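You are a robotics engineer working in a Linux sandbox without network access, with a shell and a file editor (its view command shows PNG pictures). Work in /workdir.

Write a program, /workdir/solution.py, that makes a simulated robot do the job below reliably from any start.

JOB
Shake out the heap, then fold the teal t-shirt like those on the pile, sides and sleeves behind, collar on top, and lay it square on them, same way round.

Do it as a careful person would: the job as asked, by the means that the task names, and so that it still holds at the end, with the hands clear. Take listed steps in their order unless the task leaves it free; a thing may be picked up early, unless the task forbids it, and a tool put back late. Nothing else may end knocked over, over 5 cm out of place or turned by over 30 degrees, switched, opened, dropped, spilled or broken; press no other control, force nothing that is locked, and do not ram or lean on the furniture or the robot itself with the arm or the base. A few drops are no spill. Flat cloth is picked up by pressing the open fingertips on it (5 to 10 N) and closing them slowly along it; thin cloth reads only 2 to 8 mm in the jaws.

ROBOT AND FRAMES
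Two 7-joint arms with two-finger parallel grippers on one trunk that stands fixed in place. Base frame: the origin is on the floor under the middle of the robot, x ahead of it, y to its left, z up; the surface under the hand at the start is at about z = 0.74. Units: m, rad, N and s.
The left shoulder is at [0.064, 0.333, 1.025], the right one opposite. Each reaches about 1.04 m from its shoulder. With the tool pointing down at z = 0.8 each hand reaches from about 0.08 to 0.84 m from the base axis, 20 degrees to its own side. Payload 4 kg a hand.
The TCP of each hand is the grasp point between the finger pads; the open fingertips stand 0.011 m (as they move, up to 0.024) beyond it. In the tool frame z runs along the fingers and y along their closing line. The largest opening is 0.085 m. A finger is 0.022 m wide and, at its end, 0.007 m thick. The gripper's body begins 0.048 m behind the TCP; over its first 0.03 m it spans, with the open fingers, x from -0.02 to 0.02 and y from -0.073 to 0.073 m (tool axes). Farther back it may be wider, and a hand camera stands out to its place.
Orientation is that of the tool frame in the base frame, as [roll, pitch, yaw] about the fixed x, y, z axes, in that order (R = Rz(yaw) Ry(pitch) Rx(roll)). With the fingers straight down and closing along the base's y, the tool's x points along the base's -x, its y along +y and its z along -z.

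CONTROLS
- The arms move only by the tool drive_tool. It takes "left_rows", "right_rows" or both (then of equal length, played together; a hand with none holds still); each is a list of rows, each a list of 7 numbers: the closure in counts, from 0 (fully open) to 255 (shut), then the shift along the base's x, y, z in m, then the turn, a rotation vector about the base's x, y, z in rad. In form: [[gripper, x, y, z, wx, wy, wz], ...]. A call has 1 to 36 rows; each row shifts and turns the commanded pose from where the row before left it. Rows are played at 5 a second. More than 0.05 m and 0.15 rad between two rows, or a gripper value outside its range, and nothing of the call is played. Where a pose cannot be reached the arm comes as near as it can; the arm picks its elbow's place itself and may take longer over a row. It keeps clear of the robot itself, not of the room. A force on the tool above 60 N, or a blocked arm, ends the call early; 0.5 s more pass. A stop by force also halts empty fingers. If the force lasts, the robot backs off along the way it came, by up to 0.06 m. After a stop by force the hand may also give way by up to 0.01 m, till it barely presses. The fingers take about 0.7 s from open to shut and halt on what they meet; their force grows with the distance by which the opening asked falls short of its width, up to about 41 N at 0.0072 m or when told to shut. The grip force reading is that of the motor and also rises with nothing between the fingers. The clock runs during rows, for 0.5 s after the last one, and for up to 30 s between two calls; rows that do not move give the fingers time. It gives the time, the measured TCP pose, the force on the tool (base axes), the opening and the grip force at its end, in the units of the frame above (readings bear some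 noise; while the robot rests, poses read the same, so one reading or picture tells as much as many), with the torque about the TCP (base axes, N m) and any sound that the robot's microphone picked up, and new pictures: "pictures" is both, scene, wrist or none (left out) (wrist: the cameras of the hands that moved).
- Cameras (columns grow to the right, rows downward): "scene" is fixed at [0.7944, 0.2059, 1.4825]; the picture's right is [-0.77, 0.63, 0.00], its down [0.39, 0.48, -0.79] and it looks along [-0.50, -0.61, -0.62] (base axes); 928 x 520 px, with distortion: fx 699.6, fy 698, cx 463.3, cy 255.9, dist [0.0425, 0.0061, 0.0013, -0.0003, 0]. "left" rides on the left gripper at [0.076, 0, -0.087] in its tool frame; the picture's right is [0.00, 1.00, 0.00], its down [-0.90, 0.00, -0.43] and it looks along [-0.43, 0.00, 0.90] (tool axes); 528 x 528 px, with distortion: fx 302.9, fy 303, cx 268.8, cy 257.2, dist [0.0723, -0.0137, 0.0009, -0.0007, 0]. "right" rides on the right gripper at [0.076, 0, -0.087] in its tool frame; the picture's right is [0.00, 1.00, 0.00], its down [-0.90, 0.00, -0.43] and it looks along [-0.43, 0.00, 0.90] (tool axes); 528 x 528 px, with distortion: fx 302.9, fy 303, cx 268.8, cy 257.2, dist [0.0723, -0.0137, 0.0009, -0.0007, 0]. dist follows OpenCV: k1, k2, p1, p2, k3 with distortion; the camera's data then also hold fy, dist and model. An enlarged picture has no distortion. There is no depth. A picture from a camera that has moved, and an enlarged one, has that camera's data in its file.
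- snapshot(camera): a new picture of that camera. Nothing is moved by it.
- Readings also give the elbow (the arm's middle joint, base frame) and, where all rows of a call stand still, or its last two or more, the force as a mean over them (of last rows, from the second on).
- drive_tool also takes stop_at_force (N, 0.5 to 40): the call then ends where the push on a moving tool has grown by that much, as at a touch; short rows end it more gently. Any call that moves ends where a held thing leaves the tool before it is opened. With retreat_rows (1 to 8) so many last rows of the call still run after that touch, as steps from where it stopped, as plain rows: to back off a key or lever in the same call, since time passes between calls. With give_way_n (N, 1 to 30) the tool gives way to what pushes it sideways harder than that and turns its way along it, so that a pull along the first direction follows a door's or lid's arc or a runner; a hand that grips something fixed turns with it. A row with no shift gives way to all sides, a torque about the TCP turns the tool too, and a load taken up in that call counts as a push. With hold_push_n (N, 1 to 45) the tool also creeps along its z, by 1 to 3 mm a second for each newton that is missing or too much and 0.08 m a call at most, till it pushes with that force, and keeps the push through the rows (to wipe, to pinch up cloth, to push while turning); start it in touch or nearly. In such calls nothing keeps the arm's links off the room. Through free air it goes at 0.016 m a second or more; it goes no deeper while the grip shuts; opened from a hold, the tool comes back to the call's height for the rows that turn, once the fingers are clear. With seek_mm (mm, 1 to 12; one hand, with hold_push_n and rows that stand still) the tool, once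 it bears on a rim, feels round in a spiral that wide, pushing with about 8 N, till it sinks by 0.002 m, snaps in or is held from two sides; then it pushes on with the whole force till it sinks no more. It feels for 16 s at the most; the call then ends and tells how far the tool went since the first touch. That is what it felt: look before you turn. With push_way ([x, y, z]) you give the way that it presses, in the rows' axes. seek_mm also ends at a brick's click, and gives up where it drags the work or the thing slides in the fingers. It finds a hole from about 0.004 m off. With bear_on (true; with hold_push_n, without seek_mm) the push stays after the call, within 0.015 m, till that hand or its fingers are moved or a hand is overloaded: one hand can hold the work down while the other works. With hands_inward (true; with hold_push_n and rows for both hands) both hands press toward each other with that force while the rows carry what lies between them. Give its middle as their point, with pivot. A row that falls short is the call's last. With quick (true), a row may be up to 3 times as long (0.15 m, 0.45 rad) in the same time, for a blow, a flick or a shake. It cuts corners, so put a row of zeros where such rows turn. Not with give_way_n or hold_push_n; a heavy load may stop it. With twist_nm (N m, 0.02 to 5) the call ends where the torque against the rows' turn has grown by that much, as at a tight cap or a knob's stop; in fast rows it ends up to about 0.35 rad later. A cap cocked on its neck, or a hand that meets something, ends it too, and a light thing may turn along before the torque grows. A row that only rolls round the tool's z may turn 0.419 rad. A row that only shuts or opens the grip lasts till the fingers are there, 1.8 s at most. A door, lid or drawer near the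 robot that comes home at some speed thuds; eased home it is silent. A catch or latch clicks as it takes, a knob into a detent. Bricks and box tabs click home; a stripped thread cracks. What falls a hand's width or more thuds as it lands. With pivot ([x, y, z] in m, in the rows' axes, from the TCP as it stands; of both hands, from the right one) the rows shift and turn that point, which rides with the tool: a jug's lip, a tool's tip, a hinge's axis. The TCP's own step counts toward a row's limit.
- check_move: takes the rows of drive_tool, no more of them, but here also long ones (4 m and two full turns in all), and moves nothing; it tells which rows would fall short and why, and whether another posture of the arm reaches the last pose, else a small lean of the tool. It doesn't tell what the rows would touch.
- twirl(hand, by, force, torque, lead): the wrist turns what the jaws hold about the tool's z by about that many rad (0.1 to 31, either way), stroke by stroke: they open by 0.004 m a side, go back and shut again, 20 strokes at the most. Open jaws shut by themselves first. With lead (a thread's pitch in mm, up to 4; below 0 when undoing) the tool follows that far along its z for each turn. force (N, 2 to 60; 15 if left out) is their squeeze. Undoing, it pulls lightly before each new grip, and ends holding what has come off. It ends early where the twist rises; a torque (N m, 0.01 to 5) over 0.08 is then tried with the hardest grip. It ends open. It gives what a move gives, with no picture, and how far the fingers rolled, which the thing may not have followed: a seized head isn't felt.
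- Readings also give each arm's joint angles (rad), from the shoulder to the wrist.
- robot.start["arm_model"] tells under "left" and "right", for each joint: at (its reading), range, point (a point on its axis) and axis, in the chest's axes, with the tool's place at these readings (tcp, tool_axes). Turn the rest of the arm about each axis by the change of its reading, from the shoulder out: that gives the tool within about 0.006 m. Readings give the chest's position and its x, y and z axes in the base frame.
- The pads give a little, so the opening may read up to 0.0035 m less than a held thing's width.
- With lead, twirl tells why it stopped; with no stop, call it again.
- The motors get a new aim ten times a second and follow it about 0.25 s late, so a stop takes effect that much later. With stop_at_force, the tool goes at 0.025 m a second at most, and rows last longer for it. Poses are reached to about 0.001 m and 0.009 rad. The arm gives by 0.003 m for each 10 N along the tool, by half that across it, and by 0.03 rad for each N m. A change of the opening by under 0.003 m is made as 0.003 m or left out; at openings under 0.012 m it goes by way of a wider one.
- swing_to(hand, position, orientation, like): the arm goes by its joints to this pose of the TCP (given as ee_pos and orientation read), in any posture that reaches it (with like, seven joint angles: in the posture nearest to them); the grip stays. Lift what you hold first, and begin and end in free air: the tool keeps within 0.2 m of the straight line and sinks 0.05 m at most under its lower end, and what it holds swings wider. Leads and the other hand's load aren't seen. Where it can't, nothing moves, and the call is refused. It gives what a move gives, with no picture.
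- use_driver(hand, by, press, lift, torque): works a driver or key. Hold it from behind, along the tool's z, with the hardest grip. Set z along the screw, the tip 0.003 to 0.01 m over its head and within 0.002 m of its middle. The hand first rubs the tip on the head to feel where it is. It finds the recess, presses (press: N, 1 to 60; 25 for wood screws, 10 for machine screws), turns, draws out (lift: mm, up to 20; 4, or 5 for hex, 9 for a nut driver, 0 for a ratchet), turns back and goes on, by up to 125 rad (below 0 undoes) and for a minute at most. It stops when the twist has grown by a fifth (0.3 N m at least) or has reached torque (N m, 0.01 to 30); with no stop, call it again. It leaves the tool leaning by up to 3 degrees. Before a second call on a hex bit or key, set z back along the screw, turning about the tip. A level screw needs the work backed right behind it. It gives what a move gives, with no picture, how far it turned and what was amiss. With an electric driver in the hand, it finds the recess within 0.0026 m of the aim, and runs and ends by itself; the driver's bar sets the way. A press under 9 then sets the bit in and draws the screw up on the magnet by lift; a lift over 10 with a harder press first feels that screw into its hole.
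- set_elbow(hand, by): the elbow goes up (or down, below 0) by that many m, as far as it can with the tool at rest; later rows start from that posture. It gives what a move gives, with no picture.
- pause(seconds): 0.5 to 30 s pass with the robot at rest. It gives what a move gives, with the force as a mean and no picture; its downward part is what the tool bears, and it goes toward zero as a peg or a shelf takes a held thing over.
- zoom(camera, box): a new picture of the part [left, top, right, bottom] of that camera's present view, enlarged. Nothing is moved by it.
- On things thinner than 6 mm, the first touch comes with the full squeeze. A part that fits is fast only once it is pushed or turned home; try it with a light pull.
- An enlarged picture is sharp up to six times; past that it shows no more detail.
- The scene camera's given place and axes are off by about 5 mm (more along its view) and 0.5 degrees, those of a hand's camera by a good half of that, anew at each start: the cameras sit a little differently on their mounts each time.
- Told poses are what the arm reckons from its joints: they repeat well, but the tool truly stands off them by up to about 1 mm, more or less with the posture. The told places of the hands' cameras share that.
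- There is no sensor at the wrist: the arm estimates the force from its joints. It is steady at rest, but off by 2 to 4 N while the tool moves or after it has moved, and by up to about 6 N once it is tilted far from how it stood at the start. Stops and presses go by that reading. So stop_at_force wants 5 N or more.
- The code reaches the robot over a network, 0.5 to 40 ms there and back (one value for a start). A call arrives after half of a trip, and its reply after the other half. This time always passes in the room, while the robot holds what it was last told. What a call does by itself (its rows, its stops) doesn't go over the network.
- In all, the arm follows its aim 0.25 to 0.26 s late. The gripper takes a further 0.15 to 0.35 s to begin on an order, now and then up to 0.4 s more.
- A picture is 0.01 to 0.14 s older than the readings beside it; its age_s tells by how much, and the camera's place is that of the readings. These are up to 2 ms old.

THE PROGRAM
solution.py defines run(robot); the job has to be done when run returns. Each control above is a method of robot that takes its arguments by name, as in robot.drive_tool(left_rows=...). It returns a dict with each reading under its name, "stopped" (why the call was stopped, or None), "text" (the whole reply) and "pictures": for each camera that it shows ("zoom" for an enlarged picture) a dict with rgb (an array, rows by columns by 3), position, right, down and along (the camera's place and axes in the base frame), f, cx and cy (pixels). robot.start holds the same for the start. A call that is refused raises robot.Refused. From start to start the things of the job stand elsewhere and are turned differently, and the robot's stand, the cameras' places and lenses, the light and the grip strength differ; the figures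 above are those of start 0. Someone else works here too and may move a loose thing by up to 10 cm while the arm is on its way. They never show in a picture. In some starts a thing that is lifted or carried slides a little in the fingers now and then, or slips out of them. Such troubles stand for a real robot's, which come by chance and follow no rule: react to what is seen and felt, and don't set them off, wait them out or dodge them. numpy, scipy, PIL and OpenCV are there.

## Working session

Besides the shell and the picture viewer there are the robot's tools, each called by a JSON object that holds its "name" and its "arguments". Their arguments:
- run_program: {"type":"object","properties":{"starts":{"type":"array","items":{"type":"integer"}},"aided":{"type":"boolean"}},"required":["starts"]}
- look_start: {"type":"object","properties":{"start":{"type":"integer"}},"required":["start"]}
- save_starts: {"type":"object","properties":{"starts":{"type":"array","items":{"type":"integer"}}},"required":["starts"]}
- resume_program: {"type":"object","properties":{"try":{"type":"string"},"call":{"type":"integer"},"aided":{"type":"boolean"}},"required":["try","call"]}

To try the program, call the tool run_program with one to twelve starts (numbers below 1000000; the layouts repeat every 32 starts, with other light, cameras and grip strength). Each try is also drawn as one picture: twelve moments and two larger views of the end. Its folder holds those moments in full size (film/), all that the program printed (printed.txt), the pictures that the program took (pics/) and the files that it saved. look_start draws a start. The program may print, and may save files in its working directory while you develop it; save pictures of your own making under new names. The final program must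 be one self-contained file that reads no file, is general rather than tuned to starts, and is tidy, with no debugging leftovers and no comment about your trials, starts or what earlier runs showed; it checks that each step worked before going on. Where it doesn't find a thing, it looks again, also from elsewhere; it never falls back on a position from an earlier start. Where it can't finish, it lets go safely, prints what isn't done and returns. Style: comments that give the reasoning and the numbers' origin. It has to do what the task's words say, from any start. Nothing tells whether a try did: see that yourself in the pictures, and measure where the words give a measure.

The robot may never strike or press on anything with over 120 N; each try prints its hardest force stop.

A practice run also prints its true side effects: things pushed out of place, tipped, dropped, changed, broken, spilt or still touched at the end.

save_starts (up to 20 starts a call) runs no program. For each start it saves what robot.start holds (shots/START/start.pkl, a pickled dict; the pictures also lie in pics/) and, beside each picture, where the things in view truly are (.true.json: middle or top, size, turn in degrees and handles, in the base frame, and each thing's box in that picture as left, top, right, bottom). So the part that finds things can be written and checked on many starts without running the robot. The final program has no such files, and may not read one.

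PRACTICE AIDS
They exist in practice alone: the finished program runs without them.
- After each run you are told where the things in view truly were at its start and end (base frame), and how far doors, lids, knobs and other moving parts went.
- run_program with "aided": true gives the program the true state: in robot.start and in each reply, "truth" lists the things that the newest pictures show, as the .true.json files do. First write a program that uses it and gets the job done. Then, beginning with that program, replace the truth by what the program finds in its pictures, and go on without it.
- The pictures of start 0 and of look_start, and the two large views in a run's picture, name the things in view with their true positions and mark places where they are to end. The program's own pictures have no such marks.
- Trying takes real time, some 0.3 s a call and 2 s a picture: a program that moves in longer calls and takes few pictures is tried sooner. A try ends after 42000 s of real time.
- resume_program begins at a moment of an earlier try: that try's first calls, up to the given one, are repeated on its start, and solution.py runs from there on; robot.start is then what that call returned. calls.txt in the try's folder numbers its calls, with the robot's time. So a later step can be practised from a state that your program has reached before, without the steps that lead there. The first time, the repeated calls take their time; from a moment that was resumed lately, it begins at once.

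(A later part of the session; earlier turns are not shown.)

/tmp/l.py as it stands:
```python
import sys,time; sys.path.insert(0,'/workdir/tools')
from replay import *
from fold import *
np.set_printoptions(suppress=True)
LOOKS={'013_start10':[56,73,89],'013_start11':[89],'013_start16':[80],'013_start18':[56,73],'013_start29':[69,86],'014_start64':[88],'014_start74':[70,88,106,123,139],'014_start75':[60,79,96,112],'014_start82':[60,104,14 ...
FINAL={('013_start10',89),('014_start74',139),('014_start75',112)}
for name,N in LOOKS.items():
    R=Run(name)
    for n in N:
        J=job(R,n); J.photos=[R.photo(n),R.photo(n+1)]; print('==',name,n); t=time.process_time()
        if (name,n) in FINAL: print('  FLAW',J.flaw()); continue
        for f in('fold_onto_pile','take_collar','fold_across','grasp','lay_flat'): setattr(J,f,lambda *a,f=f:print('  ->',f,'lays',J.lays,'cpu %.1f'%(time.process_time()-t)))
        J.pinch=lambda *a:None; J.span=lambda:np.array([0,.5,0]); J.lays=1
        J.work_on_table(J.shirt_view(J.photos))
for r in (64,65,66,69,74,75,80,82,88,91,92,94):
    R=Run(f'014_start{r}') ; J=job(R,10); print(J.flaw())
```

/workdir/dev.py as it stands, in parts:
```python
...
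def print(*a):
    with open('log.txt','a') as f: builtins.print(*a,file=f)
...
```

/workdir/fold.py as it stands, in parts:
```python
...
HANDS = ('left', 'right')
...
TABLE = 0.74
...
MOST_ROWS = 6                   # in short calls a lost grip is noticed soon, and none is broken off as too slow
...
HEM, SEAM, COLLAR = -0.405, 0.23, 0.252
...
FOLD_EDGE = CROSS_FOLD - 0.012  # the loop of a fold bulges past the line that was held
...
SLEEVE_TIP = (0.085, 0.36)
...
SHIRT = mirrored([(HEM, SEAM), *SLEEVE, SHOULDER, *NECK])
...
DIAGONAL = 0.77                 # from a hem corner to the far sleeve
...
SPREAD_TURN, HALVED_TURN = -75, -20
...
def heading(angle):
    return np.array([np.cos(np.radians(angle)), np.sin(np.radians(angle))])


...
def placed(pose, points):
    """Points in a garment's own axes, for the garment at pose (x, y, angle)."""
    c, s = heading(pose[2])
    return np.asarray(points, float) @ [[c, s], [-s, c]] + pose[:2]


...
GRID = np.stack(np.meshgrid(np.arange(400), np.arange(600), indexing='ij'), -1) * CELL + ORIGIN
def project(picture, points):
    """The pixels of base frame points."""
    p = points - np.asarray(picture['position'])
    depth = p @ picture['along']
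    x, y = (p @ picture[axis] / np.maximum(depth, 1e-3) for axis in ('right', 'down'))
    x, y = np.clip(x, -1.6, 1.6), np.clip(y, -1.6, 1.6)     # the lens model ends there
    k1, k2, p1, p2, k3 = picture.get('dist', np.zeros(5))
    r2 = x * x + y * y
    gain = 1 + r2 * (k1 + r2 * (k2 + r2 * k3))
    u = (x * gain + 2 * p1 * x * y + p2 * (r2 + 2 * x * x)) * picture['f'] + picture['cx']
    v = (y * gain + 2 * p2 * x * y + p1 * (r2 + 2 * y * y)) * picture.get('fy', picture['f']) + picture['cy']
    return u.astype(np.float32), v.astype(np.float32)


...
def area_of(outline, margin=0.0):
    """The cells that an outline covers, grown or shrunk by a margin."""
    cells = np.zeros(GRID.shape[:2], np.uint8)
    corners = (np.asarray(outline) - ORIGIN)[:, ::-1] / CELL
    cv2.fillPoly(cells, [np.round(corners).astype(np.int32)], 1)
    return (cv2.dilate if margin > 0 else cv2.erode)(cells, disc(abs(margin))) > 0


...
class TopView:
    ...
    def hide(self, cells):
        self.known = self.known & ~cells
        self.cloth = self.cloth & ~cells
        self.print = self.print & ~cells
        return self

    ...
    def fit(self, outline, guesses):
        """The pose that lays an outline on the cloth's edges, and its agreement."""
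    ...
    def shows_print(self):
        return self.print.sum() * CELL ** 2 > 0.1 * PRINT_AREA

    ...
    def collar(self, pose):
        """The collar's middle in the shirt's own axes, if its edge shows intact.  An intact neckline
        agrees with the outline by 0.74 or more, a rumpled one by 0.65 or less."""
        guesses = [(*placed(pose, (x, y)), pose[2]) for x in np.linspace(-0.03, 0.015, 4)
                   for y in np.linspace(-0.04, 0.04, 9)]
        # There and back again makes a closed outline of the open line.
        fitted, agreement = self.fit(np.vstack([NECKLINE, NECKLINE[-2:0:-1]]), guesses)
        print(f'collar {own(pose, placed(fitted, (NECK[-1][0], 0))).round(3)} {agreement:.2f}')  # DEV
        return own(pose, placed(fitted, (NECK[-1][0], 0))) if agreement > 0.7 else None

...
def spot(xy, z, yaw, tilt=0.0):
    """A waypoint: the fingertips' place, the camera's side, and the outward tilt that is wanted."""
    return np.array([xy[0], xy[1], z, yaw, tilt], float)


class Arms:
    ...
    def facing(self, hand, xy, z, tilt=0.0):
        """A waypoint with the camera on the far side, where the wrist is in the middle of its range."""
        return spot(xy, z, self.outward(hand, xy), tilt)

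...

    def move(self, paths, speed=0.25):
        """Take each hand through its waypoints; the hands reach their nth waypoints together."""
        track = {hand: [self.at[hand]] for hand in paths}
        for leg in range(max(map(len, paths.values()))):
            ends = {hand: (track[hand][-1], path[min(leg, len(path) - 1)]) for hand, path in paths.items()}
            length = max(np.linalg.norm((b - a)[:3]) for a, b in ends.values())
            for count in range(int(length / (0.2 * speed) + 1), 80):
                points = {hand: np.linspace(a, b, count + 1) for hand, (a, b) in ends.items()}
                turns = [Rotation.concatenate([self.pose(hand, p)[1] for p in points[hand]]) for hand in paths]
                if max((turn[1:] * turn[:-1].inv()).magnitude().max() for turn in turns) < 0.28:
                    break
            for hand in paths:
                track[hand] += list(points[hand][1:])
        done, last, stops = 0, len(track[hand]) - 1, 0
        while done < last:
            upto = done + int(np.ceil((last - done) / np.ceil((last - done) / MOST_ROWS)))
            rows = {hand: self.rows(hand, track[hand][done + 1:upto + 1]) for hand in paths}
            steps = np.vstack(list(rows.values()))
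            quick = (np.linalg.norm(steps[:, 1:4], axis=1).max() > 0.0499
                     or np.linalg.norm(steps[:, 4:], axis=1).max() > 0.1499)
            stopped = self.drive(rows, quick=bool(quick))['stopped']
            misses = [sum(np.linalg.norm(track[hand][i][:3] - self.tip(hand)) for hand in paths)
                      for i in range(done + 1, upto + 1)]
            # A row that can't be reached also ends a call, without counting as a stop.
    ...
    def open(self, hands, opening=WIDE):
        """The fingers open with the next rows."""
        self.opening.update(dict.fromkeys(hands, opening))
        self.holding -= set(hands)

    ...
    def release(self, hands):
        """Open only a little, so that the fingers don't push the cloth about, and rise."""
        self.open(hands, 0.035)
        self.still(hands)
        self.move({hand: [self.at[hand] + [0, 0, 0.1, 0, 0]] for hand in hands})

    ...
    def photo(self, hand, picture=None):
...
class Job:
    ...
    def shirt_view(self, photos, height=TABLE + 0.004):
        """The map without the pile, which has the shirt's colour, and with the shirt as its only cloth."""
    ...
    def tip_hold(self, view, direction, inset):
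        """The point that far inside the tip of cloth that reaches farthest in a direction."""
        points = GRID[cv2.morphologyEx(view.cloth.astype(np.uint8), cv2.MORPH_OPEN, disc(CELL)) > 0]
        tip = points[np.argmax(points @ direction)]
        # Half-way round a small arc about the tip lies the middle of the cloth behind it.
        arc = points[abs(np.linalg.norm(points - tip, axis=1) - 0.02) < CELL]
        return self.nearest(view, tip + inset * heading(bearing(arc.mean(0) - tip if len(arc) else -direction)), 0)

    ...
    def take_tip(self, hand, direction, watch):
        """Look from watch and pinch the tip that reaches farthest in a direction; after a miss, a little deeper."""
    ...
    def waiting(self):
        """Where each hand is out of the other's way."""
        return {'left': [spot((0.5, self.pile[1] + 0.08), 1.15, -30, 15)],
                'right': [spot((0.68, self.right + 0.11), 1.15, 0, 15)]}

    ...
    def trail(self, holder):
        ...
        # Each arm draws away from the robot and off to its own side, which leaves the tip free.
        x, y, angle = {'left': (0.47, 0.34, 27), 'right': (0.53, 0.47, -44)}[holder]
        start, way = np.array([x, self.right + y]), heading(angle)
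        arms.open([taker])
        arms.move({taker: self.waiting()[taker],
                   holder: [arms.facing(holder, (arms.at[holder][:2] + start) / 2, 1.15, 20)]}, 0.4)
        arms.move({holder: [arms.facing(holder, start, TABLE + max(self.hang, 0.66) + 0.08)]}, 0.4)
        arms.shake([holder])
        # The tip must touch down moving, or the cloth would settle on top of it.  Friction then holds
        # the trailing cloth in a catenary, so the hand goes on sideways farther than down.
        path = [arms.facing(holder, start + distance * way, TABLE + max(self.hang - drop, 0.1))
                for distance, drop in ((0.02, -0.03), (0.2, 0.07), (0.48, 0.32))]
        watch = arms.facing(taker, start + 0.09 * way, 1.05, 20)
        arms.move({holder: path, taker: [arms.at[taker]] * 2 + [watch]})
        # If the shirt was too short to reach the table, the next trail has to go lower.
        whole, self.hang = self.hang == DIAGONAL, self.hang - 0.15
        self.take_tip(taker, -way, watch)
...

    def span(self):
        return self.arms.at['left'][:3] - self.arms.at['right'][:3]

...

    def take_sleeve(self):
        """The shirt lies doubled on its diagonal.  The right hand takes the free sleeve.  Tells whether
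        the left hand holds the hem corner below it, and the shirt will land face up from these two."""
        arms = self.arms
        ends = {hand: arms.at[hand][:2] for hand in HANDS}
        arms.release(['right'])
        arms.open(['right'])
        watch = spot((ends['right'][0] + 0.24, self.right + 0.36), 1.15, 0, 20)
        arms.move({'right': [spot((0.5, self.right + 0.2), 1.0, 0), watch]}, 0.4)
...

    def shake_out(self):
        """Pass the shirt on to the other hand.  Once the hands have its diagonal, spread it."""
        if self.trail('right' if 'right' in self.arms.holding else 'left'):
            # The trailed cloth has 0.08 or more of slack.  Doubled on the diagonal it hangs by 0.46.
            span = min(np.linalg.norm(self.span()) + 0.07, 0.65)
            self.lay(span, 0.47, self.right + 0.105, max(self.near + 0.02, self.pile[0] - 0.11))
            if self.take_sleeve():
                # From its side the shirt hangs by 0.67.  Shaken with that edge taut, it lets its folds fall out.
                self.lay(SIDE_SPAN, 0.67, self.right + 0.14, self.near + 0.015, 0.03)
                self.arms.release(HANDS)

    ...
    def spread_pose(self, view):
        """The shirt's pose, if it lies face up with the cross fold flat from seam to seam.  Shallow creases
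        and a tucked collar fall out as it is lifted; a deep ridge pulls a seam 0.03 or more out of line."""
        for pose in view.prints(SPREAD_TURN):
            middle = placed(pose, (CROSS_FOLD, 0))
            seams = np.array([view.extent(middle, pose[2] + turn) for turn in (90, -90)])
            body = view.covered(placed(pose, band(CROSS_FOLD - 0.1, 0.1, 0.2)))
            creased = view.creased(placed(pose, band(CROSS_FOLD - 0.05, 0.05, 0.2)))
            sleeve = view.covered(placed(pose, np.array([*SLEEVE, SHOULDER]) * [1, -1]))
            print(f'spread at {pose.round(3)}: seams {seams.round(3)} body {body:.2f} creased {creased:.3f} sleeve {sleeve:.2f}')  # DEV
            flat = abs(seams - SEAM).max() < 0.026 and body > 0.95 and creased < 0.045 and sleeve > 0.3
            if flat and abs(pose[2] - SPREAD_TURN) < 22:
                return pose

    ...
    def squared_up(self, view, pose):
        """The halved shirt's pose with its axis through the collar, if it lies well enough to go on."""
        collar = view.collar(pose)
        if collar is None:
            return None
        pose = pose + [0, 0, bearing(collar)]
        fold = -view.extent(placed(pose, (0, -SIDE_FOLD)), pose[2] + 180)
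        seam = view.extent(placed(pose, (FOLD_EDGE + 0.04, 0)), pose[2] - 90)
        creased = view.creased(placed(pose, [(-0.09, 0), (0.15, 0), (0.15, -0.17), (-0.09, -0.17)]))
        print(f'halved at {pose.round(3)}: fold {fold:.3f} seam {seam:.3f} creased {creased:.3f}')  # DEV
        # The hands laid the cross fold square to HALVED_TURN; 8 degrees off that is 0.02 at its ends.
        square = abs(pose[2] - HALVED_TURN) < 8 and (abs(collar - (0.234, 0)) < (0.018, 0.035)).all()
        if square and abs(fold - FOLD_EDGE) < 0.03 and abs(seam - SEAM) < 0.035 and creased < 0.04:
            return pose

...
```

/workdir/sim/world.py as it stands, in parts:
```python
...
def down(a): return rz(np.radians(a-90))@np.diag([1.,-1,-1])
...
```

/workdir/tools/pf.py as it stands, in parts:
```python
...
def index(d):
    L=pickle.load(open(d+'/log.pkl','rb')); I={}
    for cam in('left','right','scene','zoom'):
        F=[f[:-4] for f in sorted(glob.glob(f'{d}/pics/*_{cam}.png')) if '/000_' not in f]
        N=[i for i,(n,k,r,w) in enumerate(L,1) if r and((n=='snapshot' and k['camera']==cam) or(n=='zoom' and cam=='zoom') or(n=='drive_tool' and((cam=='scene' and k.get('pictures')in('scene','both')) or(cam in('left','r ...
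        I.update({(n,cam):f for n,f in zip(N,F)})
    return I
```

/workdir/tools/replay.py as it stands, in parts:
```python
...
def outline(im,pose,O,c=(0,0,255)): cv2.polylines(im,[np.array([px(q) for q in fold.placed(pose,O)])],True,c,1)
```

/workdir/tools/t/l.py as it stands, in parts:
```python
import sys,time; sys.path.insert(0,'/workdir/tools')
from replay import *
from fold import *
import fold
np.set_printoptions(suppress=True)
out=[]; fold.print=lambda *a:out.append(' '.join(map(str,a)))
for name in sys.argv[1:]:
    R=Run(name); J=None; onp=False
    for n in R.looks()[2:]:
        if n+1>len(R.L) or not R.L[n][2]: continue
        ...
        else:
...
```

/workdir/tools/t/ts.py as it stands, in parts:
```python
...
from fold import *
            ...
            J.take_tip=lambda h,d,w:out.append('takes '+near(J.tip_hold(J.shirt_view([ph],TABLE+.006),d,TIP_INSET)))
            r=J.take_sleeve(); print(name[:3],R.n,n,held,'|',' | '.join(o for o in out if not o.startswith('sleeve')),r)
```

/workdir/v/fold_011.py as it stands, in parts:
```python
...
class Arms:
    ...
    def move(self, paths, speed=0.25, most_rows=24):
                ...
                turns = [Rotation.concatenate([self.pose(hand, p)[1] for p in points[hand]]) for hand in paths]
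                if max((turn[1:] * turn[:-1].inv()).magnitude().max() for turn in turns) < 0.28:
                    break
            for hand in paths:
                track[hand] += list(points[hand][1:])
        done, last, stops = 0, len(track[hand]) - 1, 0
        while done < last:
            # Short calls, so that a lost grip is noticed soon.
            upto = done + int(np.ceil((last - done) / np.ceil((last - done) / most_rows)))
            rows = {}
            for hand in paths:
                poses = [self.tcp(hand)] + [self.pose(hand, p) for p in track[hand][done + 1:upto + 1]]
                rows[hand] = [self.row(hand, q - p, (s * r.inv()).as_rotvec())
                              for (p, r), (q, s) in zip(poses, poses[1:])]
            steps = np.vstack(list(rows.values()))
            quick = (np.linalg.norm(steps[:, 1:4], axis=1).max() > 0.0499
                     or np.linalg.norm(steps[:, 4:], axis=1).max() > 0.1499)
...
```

View /workdir/v/a.png

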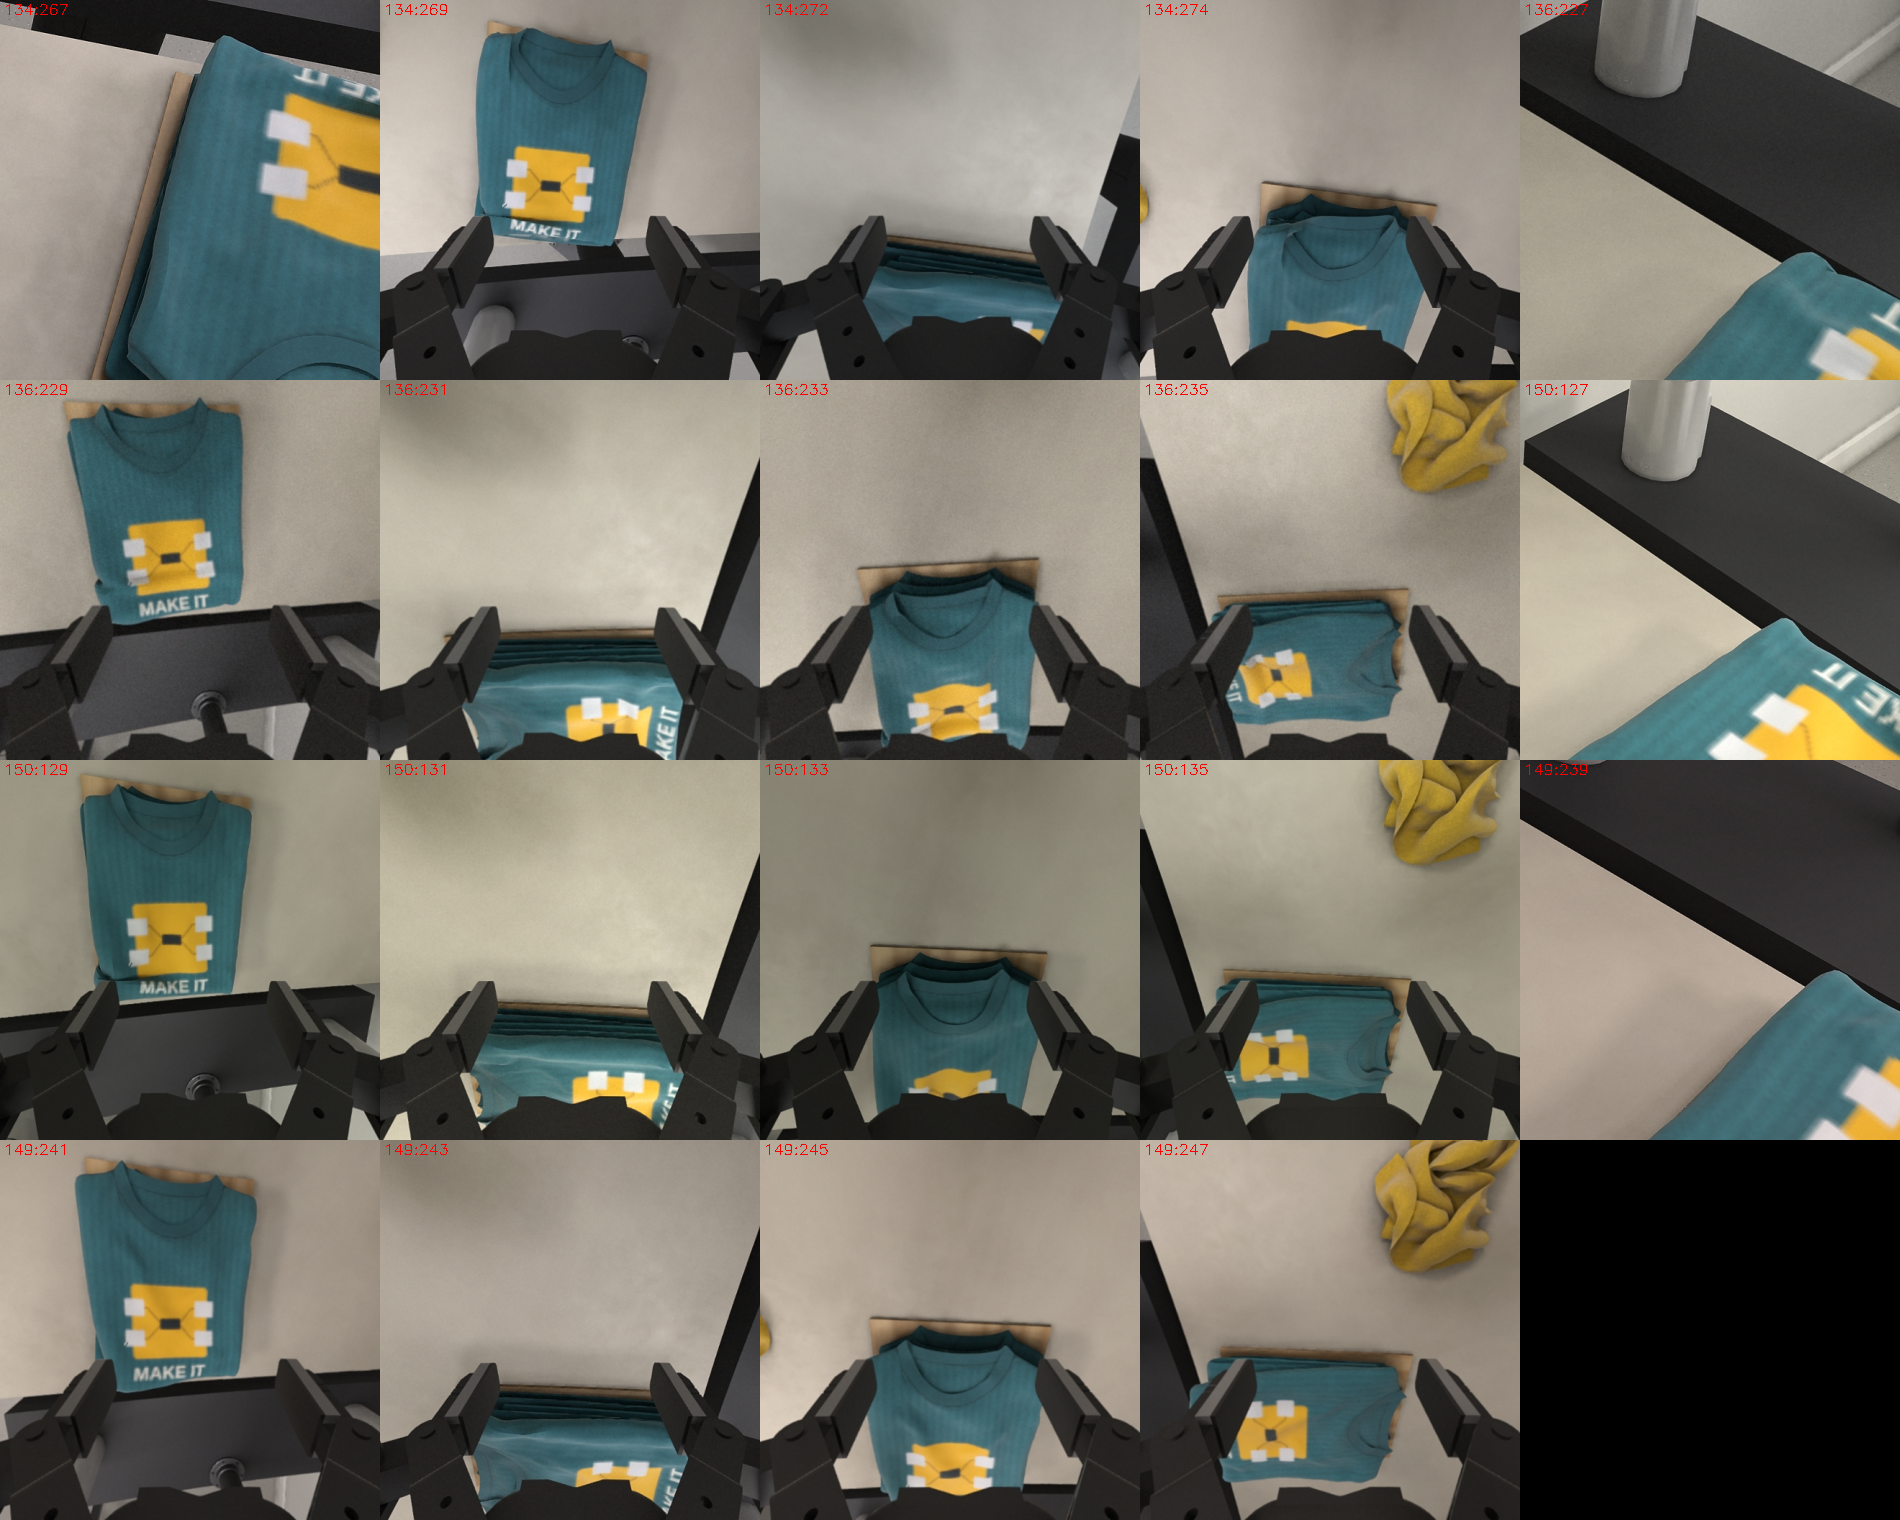

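```bash
cd /workdir; cat > /tmp/ed.py <<'E'
s=open('fold.py').read()
def rep(a,b):
    global s
    assert s.count(a)==1,(s.count(a),a); s=s.replace(a,b)
rep('''    def move(self, paths, speed=0.25):''','''    def move(self, paths, speed=0.25, most_rows=MOST_ROWS):''')
rep('''np.ceil((last - done) / MOST_ROWS)))''','''np.ceil((last - done) / most_rows)))''')
a=s.index("        # The tip must touch down moving"); b=s.index("    def span(self):")
s=s[:a]+'''        # The tip must touch down moving, and in a single call: in a pause the cloth above would settle on it.
        # Friction then holds the trailing cloth in a catenary, so the hand goes sideways farther than down.
        arms.move({holder: [arms.facing(holder, start + distance * way, TABLE + max(self.hang - drop, 0.1))
                            for distance, drop in ((0.02, -0.01), (0.48, 0.26))]}, 0.45, most_rows=10)
        # If the shirt was too short to reach the table, the next trail has to go lower.
        whole, self.hang = self.hang == DIAGONAL, self.hang - 0.15
        self.take_tip(taker, -way, arms.facing(taker, start + 0.09 * way, 1.05, 20))
        self.hang = DIAGONAL
        # A diagonal touches down early enough to lie 0.4 behind the hand; 0.08 less of cloth makes 0.265.
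        behind = np.linalg.norm(self.span()[:2])
        print(f'tip {behind:.3f} behind')  # DEV
        if whole and behind > 0.265 and holder in arms.holding:
            return True
        arms.open([holder])
        return False

'''+s[b:]
a=s.index("    def take_sleeve(self):"); b=s.index("    def shake_out(self):")
s=s[:a]+'''    def free_sleeve(self, view):
        """Which tip of the doubled shirt is the free sleeve: the direction in which it reaches farthest,
        and the hand that had the hem corner below it."""
        fits = []
        for direction in range(-60, 61, 20):
            tip = self.tip_hold(view, heading(direction), 0)
            for hand, side in zip(HANDS, (1, -1)):
                # The collar points about 50 degrees off the draw, away from the hand with the hem corner.
                sleeve = np.array(SLEEVE_TIP) * (1, side)
                pose, agreement = view.fit(SHIRT, [(*(tip - placed((0, 0, angle), sleeve)), angle)
                                                   for angle in -side * np.arange(30, 71, 2)])
                inside = area_of(placed(pose, SHIRT)) & view.known
                overlap = (inside & view.cloth).sum() / (inside | view.cloth).sum()
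                stayed = np.linalg.norm(placed(pose, sleeve) - tip) < 0.05 and abs(pose[2] + 50 * side) < 22
                # With the true sleeve the outline covers the cloth by 0.93 or more, with a hem corner by less.
                if stayed and agreement > 0.45 and overlap > 0.92:
                    fits.append((agreement, direction, hand))
        print('sleeve fits', [(round(a, 2), d, h) for a, d, h in fits])  # DEV
        # Where nothing fits, the right hand mostly had the collar, and then a sleeve lies ahead on its right.
        return max(fits, default=(0, -35, None))[1:]

    def take_sleeve(self):
        """The shirt lies doubled on its diagonal.  The right hand takes the free sleeve.  Tells whether
        the left hand holds the hem corner below it, and the shirt will land face up from these two."""
        arms = self.arms
        end = arms.at['right'][0]
        arms.release(['right'])
        arms.open(['right'])
        watch = spot((end + 0.24, self.right + 0.36), 1.15, 0, 20)
        arms.move({'right': [spot((0.5, self.right + 0.2), 1.0, 0), watch]}, 0.4)
        # Only the part with the collar and the free sleeve shows its true outline.
        view = self.shirt_view([arms.photo('right')]).hide(GRID[..., 0] < end + 0.15)
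        direction, hem_hand = self.free_sleeve(view)
        # Lifting the sleeve turns this part over, so it has to show its back now.
        if hem_hand != 'left' or view.shows_print():
            arms.release(['left'])
            arms.move({'left': self.waiting()['left']}, 0.4)
        self.take_tip('right', heading(direction), watch)
        return 'left' in arms.holding

'''+s[b:]
rep('''            # The trailed cloth has 0.08 or more of slack.  Doubled on the diagonal it hangs by 0.46.
            span = min(np.linalg.norm(self.span()) + 0.07, 0.65)''','''            # The trailed cloth has 0.08 or more of slack.  Doubled on the diagonal it hangs by 0.46.
            span = min(np.linalg.norm(self.span()) + 0.05, 0.65)''')
rep('''        and a tucked collar fall out as it is lifted; a deep ridge pulls a seam 0.03 or more out of line."""''','''        and a tucked collar fall out as it is lifted; a deep ridge takes up over 0.03 of the width."""''')
rep('''            flat = abs(seams - SEAM).max() < 0.026 and body > 0.95 and creased < 0.045 and sleeve > 0.3
            if flat and abs(pose[2] - SPREAD_TURN) < 22:''','''            wide = abs(seams.sum() - 2 * SEAM) < 0.032 and abs(seams - SEAM).max() < 0.035
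            if wide and body > 0.95 and creased < 0.06 and sleeve > 0.3 and abs(pose[2] - SPREAD_TURN) < 22:''')
rep('''        """The collar's middle in the shirt's own axes, if its edge shows intact.  An intact neckline
        agrees with the outline by 0.74 or more, a rumpled one by 0.65 or less."""''','''        """The collar's middle in the shirt's own axes, if its edge shows.  A smooth neckline agrees
        with the outline by 0.75, one with a corner turned in by 0.64."""''')
rep('''if agreement > 0.7 else None''','''if agreement > 0.6 else None''')
rep('''        if square and abs(fold - FOLD_EDGE) < 0.03 and abs(seam - SEAM) < 0.035 and creased < 0.04:''','''        # The hem half shows by about 0.02 beside the seam.
        if square and abs(fold - FOLD_EDGE) < 0.03 and abs(seam - SEAM - 0.02) < 0.04 and creased < 0.04:''')
open('fold.py','w').write(s)
E
python /tmp/ed.py; cd tools/t; sed -i "s/' | '.join(o for o in out if not o.startswith('sleeve'))/' | '.join(out).replace('np.float64','').replace('sleeve fits','').replace('(','').replace(')','').replace(', ',' ').replace(chr(39),'').replace('left','L').replace('right','R')/" ts.py; (timeout 570 python ts.py $(cd /workdir/runs; ls -d 016_*) > /tmp/a.txt &  timeout 570 python ts.py $(cd /workdir/runs; ls -d 017_*) > /tmp/b.txt; wait); cat /tmp/a.txt /tmp/b.txt | sort -k4,4.2 -k5,5 | sed 's/np.float32//g' | cut -c1-170
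```

```text
016 116 74 H1~0.186 H1~0.697 |  [] | takes S1~0.024 False
016 116 44 H1~0.028 N~0.007 |  [] | takes S1~0.030 False
017 147 81 H1~0.001 N~0.008 |  [] | takes S1~0.020 False
017 134 168 H1~0.085 N~0.010 |  [] | takes S1~0.013 False
016 127 50 H0~0.177 N~0.011 |  [] | takes S0~0.021 False
017 136 131 H1~0.129 N~0.020 |  [] | takes S1~0.020 False
017 133 187 H0~0.011 N~0.021 |  [] | takes S0~0.013 False
017 140 62 H1~0.140 N~0.025 |  [] | takes S1~0.015 False
017 142 160 H0~0.017 N~0.030 |  [] | takes S1~0.013 False
017 132 178 H1~0.001 N~0.036 |  [] | takes S1~0.005 False
017 145 151 H1~0.014 N~0.047 |  [] | takes S1~0.022 False
017 150 181 H1~0.001 N~0.048 |  [] | takes S1~0.026 False
016 106 55 H1~0.010 N~0.051 |  [] | takes S1~0.029 False
017 136 64 H1~0.001 N~0.052 |  [] | takes S1~0.027 False
017 140 196 H1~0.005 N~0.059 |  [] | takes S1~0.029 False
017 147 244 H1~0.163 N~0.066 |  [] | takes S1~0.024 False
017 149 76 H1~0.117 N~0.095 |  [] | takes S1~0.019 False
016 107 104 H0~0.013 S0~0.012 |  [0.73 0 L 0.73 20 L 0.73 40 L 0.73 60 L] | takes S1~0.025 False
016 120 91 H0~0.076 S0~0.015 |  [0.58 0 L 0.64 20 L 0.64 40 L 0.64 60 L] | takes S1~0.023 False
016 127 106 H0~0.002 S0~0.015 |  [0.69 0 L 0.69 20 L 0.69 40 L 0.69 60 L] | takes S1~0.012 False
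016 123 108 H0~0.009 S0~0.024 |  [0.69 0 L 0.69 20 L 0.69 40 L 0.69 60 L] | takes S1~0.002 False
016 103 105 H0~0.013 S0~0.031 |  [0.64 0 L 0.64 20 L 0.64 40 L 0.64 60 L] | takes S1~0.006 False
017 143 83 H0~0.064 S0~0.042 |  [0.71 0 L 0.71 20 L 0.71 40 L 0.71 60 L] | takes S1~0.023 True
017 132 146 H0~0.080 S0~0.131 |  [] | takes N~0.080 False
017 132 81 H0~0.058 S0~0.133 |  [0.61 -20 L 0.61 0 L 0.61 20 L] | takes S1~0.011 True
016 99 44 H1~0.006 S1~0.003 |  [0.65 0 L 0.65 20 L 0.65 40 L 0.65 60 L] | takes S0~0.010 True
017 134 49 H1~0.023 S1~0.004 |  [0.67 0 L 0.67 20 L 0.67 40 L 0.67 60 L] | takes S0~0.020 True
017 136 98 H1~0.102 S1~0.008 |  [0.69 20 L 0.7 40 L 0.7 60 L] | takes S0~0.018 True
017 143 192 H1~0.020 S1~0.009 |  [0.69 0 L 0.69 20 L 0.69 40 L 0.69 60 L] | takes S0~0.026 True
017 150 64 H1~0.015 S1~0.009 |  [0.65 0 L 0.65 20 L 0.65 40 L 0.65 60 L] | takes S0~0.022 True
016 98 115 H1~0.006 S1~0.010 |  [0.55 0 L 0.55 20 L 0.55 40 L 0.55 60 L] | takes S0~0.032 True
017 140 163 H1~0.136 S1~0.011 |  [0.46 0 L 0.46 20 L 0.47 40 L 0.46 60 L] | takes H0~0.040 True
017 142 74 H1~0.006 S1~0.011 |  [0.62 0 L 0.62 20 L 0.62 40 L 0.62 60 L] | takes S0~0.013 True
016 105 49 H1~0.002 S1~0.013 |  [0.59 0 L 0.59 20 L 0.59 40 L 0.59 60 L] | takes S0~0.019 True
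016 116 102 H1~0.006 S1~0.015 |  [0.66 20 L 0.66 40 L 0.66 60 L] | takes S0~0.026 True
017 136 164 H1~0.008 S1~0.015 |  [0.67 0 L 0.67 20 L 0.67 40 L 0.67 60 L] | takes S0~0.024 True
017 143 138 H1~0.065 S1~0.015 |  [0.68 20 L 0.68 40 L 0.68 60 L] | takes S0~0.025 True
016 123 64 H1~0.155 S1~0.016 |  [0.55 0 L 0.54 20 L 0.54 40 L 0.54 60 L] | takes S0~0.017 True
017 141 182 H1~0.038 S1~0.016 |  [0.61 0 L 0.61 20 L 0.61 40 L 0.61 60 L] | takes S0~0.009 True
016 107 43 H1~0.002 S1~0.017 |  [0.61 20 L 0.61 40 L 0.61 60 L] | takes S0~0.025 True
017 132 210 H1~0.078 S1~0.017 |  [0.73 0 L 0.73 20 L 0.73 40 L 0.73 60 L] | takes S0~0.022 True
017 133 73 H1~0.011 S1~0.018 |  [0.64 0 L 0.64 20 L 0.64 40 L 0.64 60 L] | takes S0~0.025 True
017 140 229 H1~0.029 S1~0.019 |  [0.74 0 L 0.74 20 L 0.74 40 L 0.74 60 L] | takes S0~0.022 True
017 149 176 H1~0.061 S1~0.021 |  [0.66 20 L 0.66 40 L 0.66 60 L] | takes S0~0.020 True
016 106 111 H1~0.227 S1~0.022 |  [] | takes H0~0.006 False
017 145 68 H1~0.002 S1~0.022 |  [0.66 0 L 0.66 20 L 0.66 40 L 0.66 60 L] | takes S0~0.023 True
016 96 44 H1~0.066 S1~0.023 |  [0.61 0 L 0.61 20 L 0.61 40 L 0.61 60 L] | takes S0~0.007 True
017 142 127 H1~0.071 S1~0.023 |  [0.67 0 L 0.68 20 L 0.68 40 L 0.68 60 L] | takes S0~0.014 True
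017 145 183 H1~0.094 S1~0.023 |  [0.67 20 L 0.66 40 L 0.66 60 L] | takes S0~0.015 True
016 120 47 H1~0.152 S1~0.024 |  [0.6 20 L 0.6 40 L 0.59 60 L] | takes S0~0.028 True
017 150 233 H1~0.015 S1~0.024 |  [0.65 0 L 0.65 20 L 0.65 40 L 0.66 60 L] | takes S0~0.023 True
017 134 202 H1~0.020 S1~0.025 |  [0.71 0 L 0.71 20 L 0.71 40 L 0.71 60 L] | takes S0~0.021 True
017 147 49 H1~0.015 S1~0.025 |  [0.46 20 L 0.46 40 L 0.46 60 L] | takes S0~0.039 True
017 147 114 H1~0.006 S1~0.026 |  [0.56 0 L 0.57 20 L 0.57 40 L 0.57 60 L] | takes S0~0.029 True
016 97 43 H1~0.006 S1~0.028 |  [0.65 20 L 0.65 40 L 0.65 60 L] | takes S0~0.026 True
016 98 54 H1~0.054 S1~0.028 |  [0.53 20 L 0.53 40 L 0.53 60 L] | takes S0~0.038 True
016 103 44 H1~0.036 S1~0.030 |  [0.67 -20 L 0.67 0 L 0.67 20 L 0.67 40 L 0.67 60 L] | takes S0~0.024 True
017 145 229 H1~0.013 S1~0.030 |  [0.62 0 L 0.62 20 L 0.62 40 L 0.62 60 L] | takes S0~0.013 True
017 132 49 H1~0.185 S1~0.050 |  [0.62 -20 L 0.62 0 L 0.62 20 L 0.62 40 L] | takes S0~0.015 True
016 120 119 H1~0.012 S1~0.094 |  [0.62 -20 L 0.61 0 L 0.62 20 L] | takes S0~0.025 True
017 133 155 H1~0.007 S1~0.101 |  [0.48 -20 L 0.48 20 L 0.45 40 L 0.45 60 L] | takes S0~0.015 True
017 132 114 H1~0.048 S1~0.105 |  [0.67 -20 L 0.67 0 L 0.67 20 L 0.67 40 L] | takes S0~0.011 True
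017 143 50 H1~0.056 S1~0.132 |  [0.66 -20 L 0.66 0 L 0.66 20 L 0.66 40 L] | takes S0~0.024 True
017 140 129 S0~0.017 H0~0.022 |  [0.72 -60 R 0.72 -40 R 0.72 -20 R] | takes S1~0.022 False
016 106 83 S0~0.009 H0~0.028 |  [0.5 -20 R] | takes S1~0.026 False
017 149 143 S0~0.103 H0~0.029 |  [] | takes S1~0.018 False
017 142 227 S0~0.045 H0~0.031 |  [0.56 -60 R 0.55 -40 R 0.55 -20 R 0.55 0 R] | takes S1~0.022 False
017 141 150 S0~0.009 H0~0.035 |  [0.69 -60 R 0.69 -40 R 0.69 -20 R] | takes S1~0.019 False
017 141 117 S1~0.102 H1~0.024 |  [] | takes H0~0.010 False
016 127 78 S1~0.128 H1~0.147 |  [] | takes H0~0.197 False
017 141 84 S1~0.015 S0~0.016 |  [] | takes H1~0.009 False
017 133 219 S1~0.003 S0~0.026 |  [] | takes H1~0.040 False
017 140 96 S0~0.043 S1~0.025 |  [] | takes H0~0.019 False
017 141 234 S0~0.057 S1~0.029 |  [] | takes H0~0.009 False
017 142 193 S0~0.097 S1~0.030 |  [] | takes H0~0.012 False
017 149 110 S0~0.022 S1~0.035 |  [] | takes H0~0.009 False
```

```bash
cd /workdir; cat > /tmp/ed.py <<'E'
s=open('fold.py').read()
def rep(a,b):
    global s
    assert s.count(a)==1,(s.count(a),a); s=s.replace(a,b)
a=s.index("    def free_sleeve(self, view):"); b=s.index("    def take_sleeve(self):")
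s=s[:a]+'''    def free_sleeve(self, view):
        """The direction in which the free sleeve of the doubled shirt reaches farthest, if the left hand has
        the hem corner below it.  The collar then points about 50 degrees to the right."""
        for direction in (25, 45, 0):
            tip = self.tip_hold(view, heading(direction), 0)
            pose, agreement = view.fit(SHIRT, [(*(tip - placed((0, 0, angle), SLEEVE_TIP)), angle)
                                               for angle in range(-70, -29, 2)])
            stayed = np.linalg.norm(placed(pose, SLEEVE_TIP) - tip) < 0.05 and abs(pose[2] + 50) < 22
            # Hung on the true sleeve, the outline shares 0.93 or more with the cloth; hung on another tip, less.
            inside = area_of(placed(pose, SHIRT)) & view.known
            print(f'sleeve fit {direction} {pose.round(2)} {agreement:.2f} {(inside & view.cloth).sum() / (inside | view.cloth).sum():.2f}')  # DEV
            if stayed and agreement > 0.45 and (inside & view.cloth).sum() > 0.92 * (inside | view.cloth).sum():
                return direction

'''+s[b:]
rep('''        direction, hem_hand = self.free_sleeve(view)
        # Lifting the sleeve turns this part over, so it has to show its back now.
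        if hem_hand != 'left' or view.shows_print():
            arms.release(['left'])
            arms.move({'left': self.waiting()['left']}, 0.4)
        self.take_tip('right', heading(direction), watch)
''','''        direction = self.free_sleeve(view)
        # Lifting the sleeve turns this part over, so it has to show its back now.
        if direction is None or view.shows_print():
            arms.release(['left'])
            arms.move({'left': self.waiting()['left']}, 0.4)
        # If the right hand had the collar or a hem corner instead, a sleeve lies ahead on its right.
        self.take_tip('right', heading(-35 if direction is None else direction), watch)
''')
open('fold.py','w').write(s)
E
python /tmp/ed.py; cd tools/t; sed -i "s/' | '.join(out).replace.*,r)/len(out)-1,out[-1],r)/" ts.py; (timeout 570 python ts.py $(cd /workdir/runs; ls -d 016_*) > /tmp/a.txt &  timeout 570 python ts.py $(cd /workdir/runs; ls -d 017_*) > /tmp/b.txt; wait); cat /tmp/a.txt /tmp/b.txt | sort -k5,5 | awk '{printf "%s:%s %s %s %s %s %s%s", $2,$3,$4,$5,$7,$9,substr($10,1,1), (NR%3?"   |   ":"\n")}'
```

```text
140:129 S0~0.017 H0~0.022 3 S1~0.017 F   |   106:83 S0~0.009 H0~0.028 3 S1~0.030 F   |   149:143 S0~0.103 H0~0.029 3 S1~0.018 F
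142:227 S0~0.045 H0~0.031 3 S1~0.021 F   |   141:150 S0~0.009 H0~0.035 3 S1~0.021 F   |   141:117 S1~0.102 H1~0.024 3 H0~0.010 F
127:78 S1~0.128 H1~0.147 3 H0~0.197 F   |   116:74 H1~0.186 H1~0.697 3 S1~0.024 F   |   116:44 H1~0.028 N~0.007 3 S1~0.030 F
147:81 H1~0.001 N~0.008 3 S1~0.020 F   |   134:168 H1~0.085 N~0.010 3 S1~0.013 F   |   127:50 H0~0.177 N~0.011 3 S0~0.021 F
136:131 H1~0.129 N~0.020 3 S1~0.020 F   |   133:187 H0~0.011 N~0.021 3 S0~0.013 F   |   140:62 H1~0.140 N~0.025 3 S1~0.015 F
142:160 H0~0.017 N~0.030 3 S1~0.013 F   |   132:178 H1~0.001 N~0.036 3 S1~0.005 F   |   145:151 H1~0.014 N~0.047 3 S1~0.022 F
150:181 H1~0.001 N~0.048 3 S1~0.026 F   |   106:55 H1~0.010 N~0.051 3 S1~0.029 F   |   136:64 H1~0.001 N~0.052 3 S1~0.027 F
140:196 H1~0.005 N~0.059 3 S1~0.029 F   |   147:244 H1~0.163 N~0.066 3 S1~0.024 F   |   149:76 H1~0.117 N~0.095 3 S1~0.019 F
107:104 H0~0.013 S0~0.012 1 S1~0.025 F   |   120:91 H0~0.076 S0~0.015 1 S1~0.023 F   |   127:106 H0~0.002 S0~0.015 1 S1~0.026 F
141:84 S1~0.015 S0~0.016 3 H1~0.009 F   |   123:108 H0~0.009 S0~0.024 1 S1~0.018 F   |   133:219 S1~0.003 S0~0.026 3 H1~0.040 F
103:105 H0~0.013 S0~0.031 1 S1~0.018 F   |   143:83 H0~0.064 S0~0.042 1 S1~0.022 T   |   132:146 H0~0.080 S0~0.131 3 N~0.080 F
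132:81 H0~0.058 S0~0.133 3 S1~0.013 T   |   99:44 H1~0.006 S1~0.003 1 S0~0.023 T   |   134:49 H1~0.023 S1~0.004 1 S0~0.015 T
136:98 H1~0.102 S1~0.008 1 S0~0.013 T   |   143:192 H1~0.020 S1~0.009 1 S0~0.025 T   |   150:64 H1~0.015 S1~0.009 1 S0~0.022 T
98:115 H1~0.006 S1~0.010 1 S0~0.028 T   |   140:163 H1~0.136 S1~0.011 1 H0~0.040 T   |   142:74 H1~0.006 S1~0.011 1 S0~0.022 T
105:49 H1~0.002 S1~0.013 1 S0~0.016 T   |   116:102 H1~0.006 S1~0.015 1 S0~0.020 T   |   136:164 H1~0.008 S1~0.015 1 S0~0.019 T
143:138 H1~0.065 S1~0.015 1 S0~0.022 T   |   123:64 H1~0.155 S1~0.016 1 S0~0.024 T   |   141:182 H1~0.038 S1~0.016 1 S0~0.021 T
107:43 H1~0.002 S1~0.017 1 S0~0.025 T   |   132:210 H1~0.078 S1~0.017 1 S0~0.020 T   |   133:73 H1~0.011 S1~0.018 1 S0~0.025 T
140:229 H1~0.029 S1~0.019 1 S0~0.032 T   |   149:176 H1~0.061 S1~0.021 1 S0~0.017 T   |   106:111 H1~0.227 S1~0.022 3 H0~0.006 F
145:68 H1~0.002 S1~0.022 1 S0~0.023 T   |   96:44 H1~0.066 S1~0.023 1 S0~0.027 T   |   142:127 H1~0.071 S1~0.023 1 S0~0.014 T
145:183 H1~0.094 S1~0.023 1 S0~0.015 T   |   120:47 H1~0.152 S1~0.024 1 S0~0.028 T   |   150:233 H1~0.015 S1~0.024 1 S0~0.022 T
134:202 H1~0.020 S1~0.025 1 S0~0.018 T   |   140:96 S0~0.043 S1~0.025 3 H0~0.019 F   |   147:49 H1~0.015 S1~0.025 1 S0~0.039 T
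147:114 H1~0.006 S1~0.026 1 S0~0.028 T   |   97:43 H1~0.006 S1~0.028 1 S0~0.021 T   |   98:54 H1~0.054 S1~0.028 1 S0~0.038 T
141:234 S0~0.057 S1~0.029 3 H0~0.009 F   |   103:44 H1~0.036 S1~0.030 1 S0~0.019 T   |   142:193 S0~0.097 S1~0.030 3 H0~0.012 F
145:229 H1~0.013 S1~0.030 1 S0~0.030 T   |   149:110 S0~0.022 S1~0.035 3 H0~0.009 F   |   132:49 H1~0.185 S1~0.050 1 S0~0.022 T
120:119 H1~0.012 S1~0.094 1 S0~0.025 T   |   133:155 H1~0.007 S1~0.101 1 H0~0.026 T   |   132:114 H1~0.048 S1~0.105 1 S0~0.018 T
143:50 H1~0.056 S1~0.132 1 S0~0.024 T   |   
```

```bash
cd /workdir/tools/t; timeout 570 python l.py $(cd /workdir/runs; ls -d 017_*) | cut -c1-190
```

```text
017 132 232 seams [0.236 0.215] body 0.99 creased 0.056 sleeve 0.71 | -> fold_across 
017 133 94 seams [0.211 0.251] body 1.00 creased 0.020 sleeve 0.89 | -> fold_across 
017 133 114 fold -0.107 seam 0.265 creased 0.000 | -> fold_onto_pile 
017 134 70 seams [0.208 0.229] body 1.00 creased 0.004 sleeve 0.74 | -> fold_across 
017 134 90 fold -0.096 seam 0.240 creased 0.007 | -> fold_onto_pile 
017 134 101 -> take_collar 
017 134 113 fold -0.116 seam 0.235 creased 0.008 | -> fold_onto_pile 
017 134 223 seams [0.225 0.235] body 1.00 creased 0.001 sleeve 0.74 | -> fold_across 
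017 134 243 fold -0.100 seam 0.247 creased 0.002 | -> fold_onto_pile 
017 134 265 askew 0.014 creased 0.002 0.014 past [(-2, 3), (-1, 6), (10, 20), (-21, -6)] None
017 136 185 seams [0.231 0.238] body 1.00 creased 0.000 sleeve 0.82 | -> fold_across 
017 136 205 fold -0.103 seam 0.251 creased 0.001 | -> fold_onto_pile 
017 136 225 askew 0.003 creased 0.002 0.012 past [(-6, -1), (-1, 5), (1, 11), (-22, -3)] None
017 141 203 seams [0.231 0.201] body 0.99 creased 0.037 sleeve 0.93 | -> fold_across 
017 142 43 -> grasp 
017 142 95 seams [0.201 0.261] body 1.00 creased 0.040 sleeve 0.95 | -> fold_across 
017 143 104 -> grasp 
017 143 159 -> grasp 
017 143 213 seams [0.229 0.231] body 1.00 creased 0.000 sleeve 0.89 | -> fold_across 
017 143 234 fold -0.104 seam 0.246 creased 0.001 | -> fold_onto_pile 
017 143 255 askew 0.008 creased 0.000 0.000 past [(-11, -4), (3, 9), (-15, 6), (-12, 1)] None
017 145 10 -> grasp 
017 145 15 -> grasp 
017 145 89 seams [0.23  0.252] body 1.00 creased 0.000 sleeve 0.97 | -> fold_across 
017 145 109 fold -0.106 seam 0.268 creased 0.000 | -> fold_onto_pile 
017 145 197 -> grasp 
017 145 250 seams [0.234 0.244] body 1.00 creased 0.001 sleeve 0.99 | -> fold_across 
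017 147 135 seams [0.224 0.238] body 1.00 creased 0.007 sleeve 0.95 | -> fold_across 
017 147 155 fold -0.111 seam 0.253 creased 0.006 | -> fold_onto_pile 
017 147 176 askew 0.017 creased 0.000 0.007 past [(-4, 9), (1, 7), (5, 15), (-12, 6)] None
017 147 191 askew 0.016 creased 0.000 0.006 past [(-4, 9), (1, 8), (5, 15), (-12, 6)] None
017 149 197 seams [0.228 0.231] body 1.00 creased 0.012 sleeve 0.82 | -> fold_across 
017 149 217 fold -0.098 seam 0.245 creased 0.019 | -> fold_onto_pile 
017 149 237 askew 0.008 creased 0.008 0.008 past [(1, 7), (-1, 7), (10, 34), (-23, -8)] None
017 150 85 seams [0.229 0.244] body 1.00 creased 0.017 sleeve 0.89 | -> fold_across 
017 150 105 fold -0.105 seam 0.254 creased 0.013 | -> fold_onto_pile 
017 150 125 askew 0.017 creased 0.008 0.014 past [(-9, -7), (-2, 5), (7, 11), (-27, -12)] None
017 150 139 askew 0.017 creased 0.008 0.011 past [(-9, -6), (-2, 5), (7, 11), (-27, -12)] None
```

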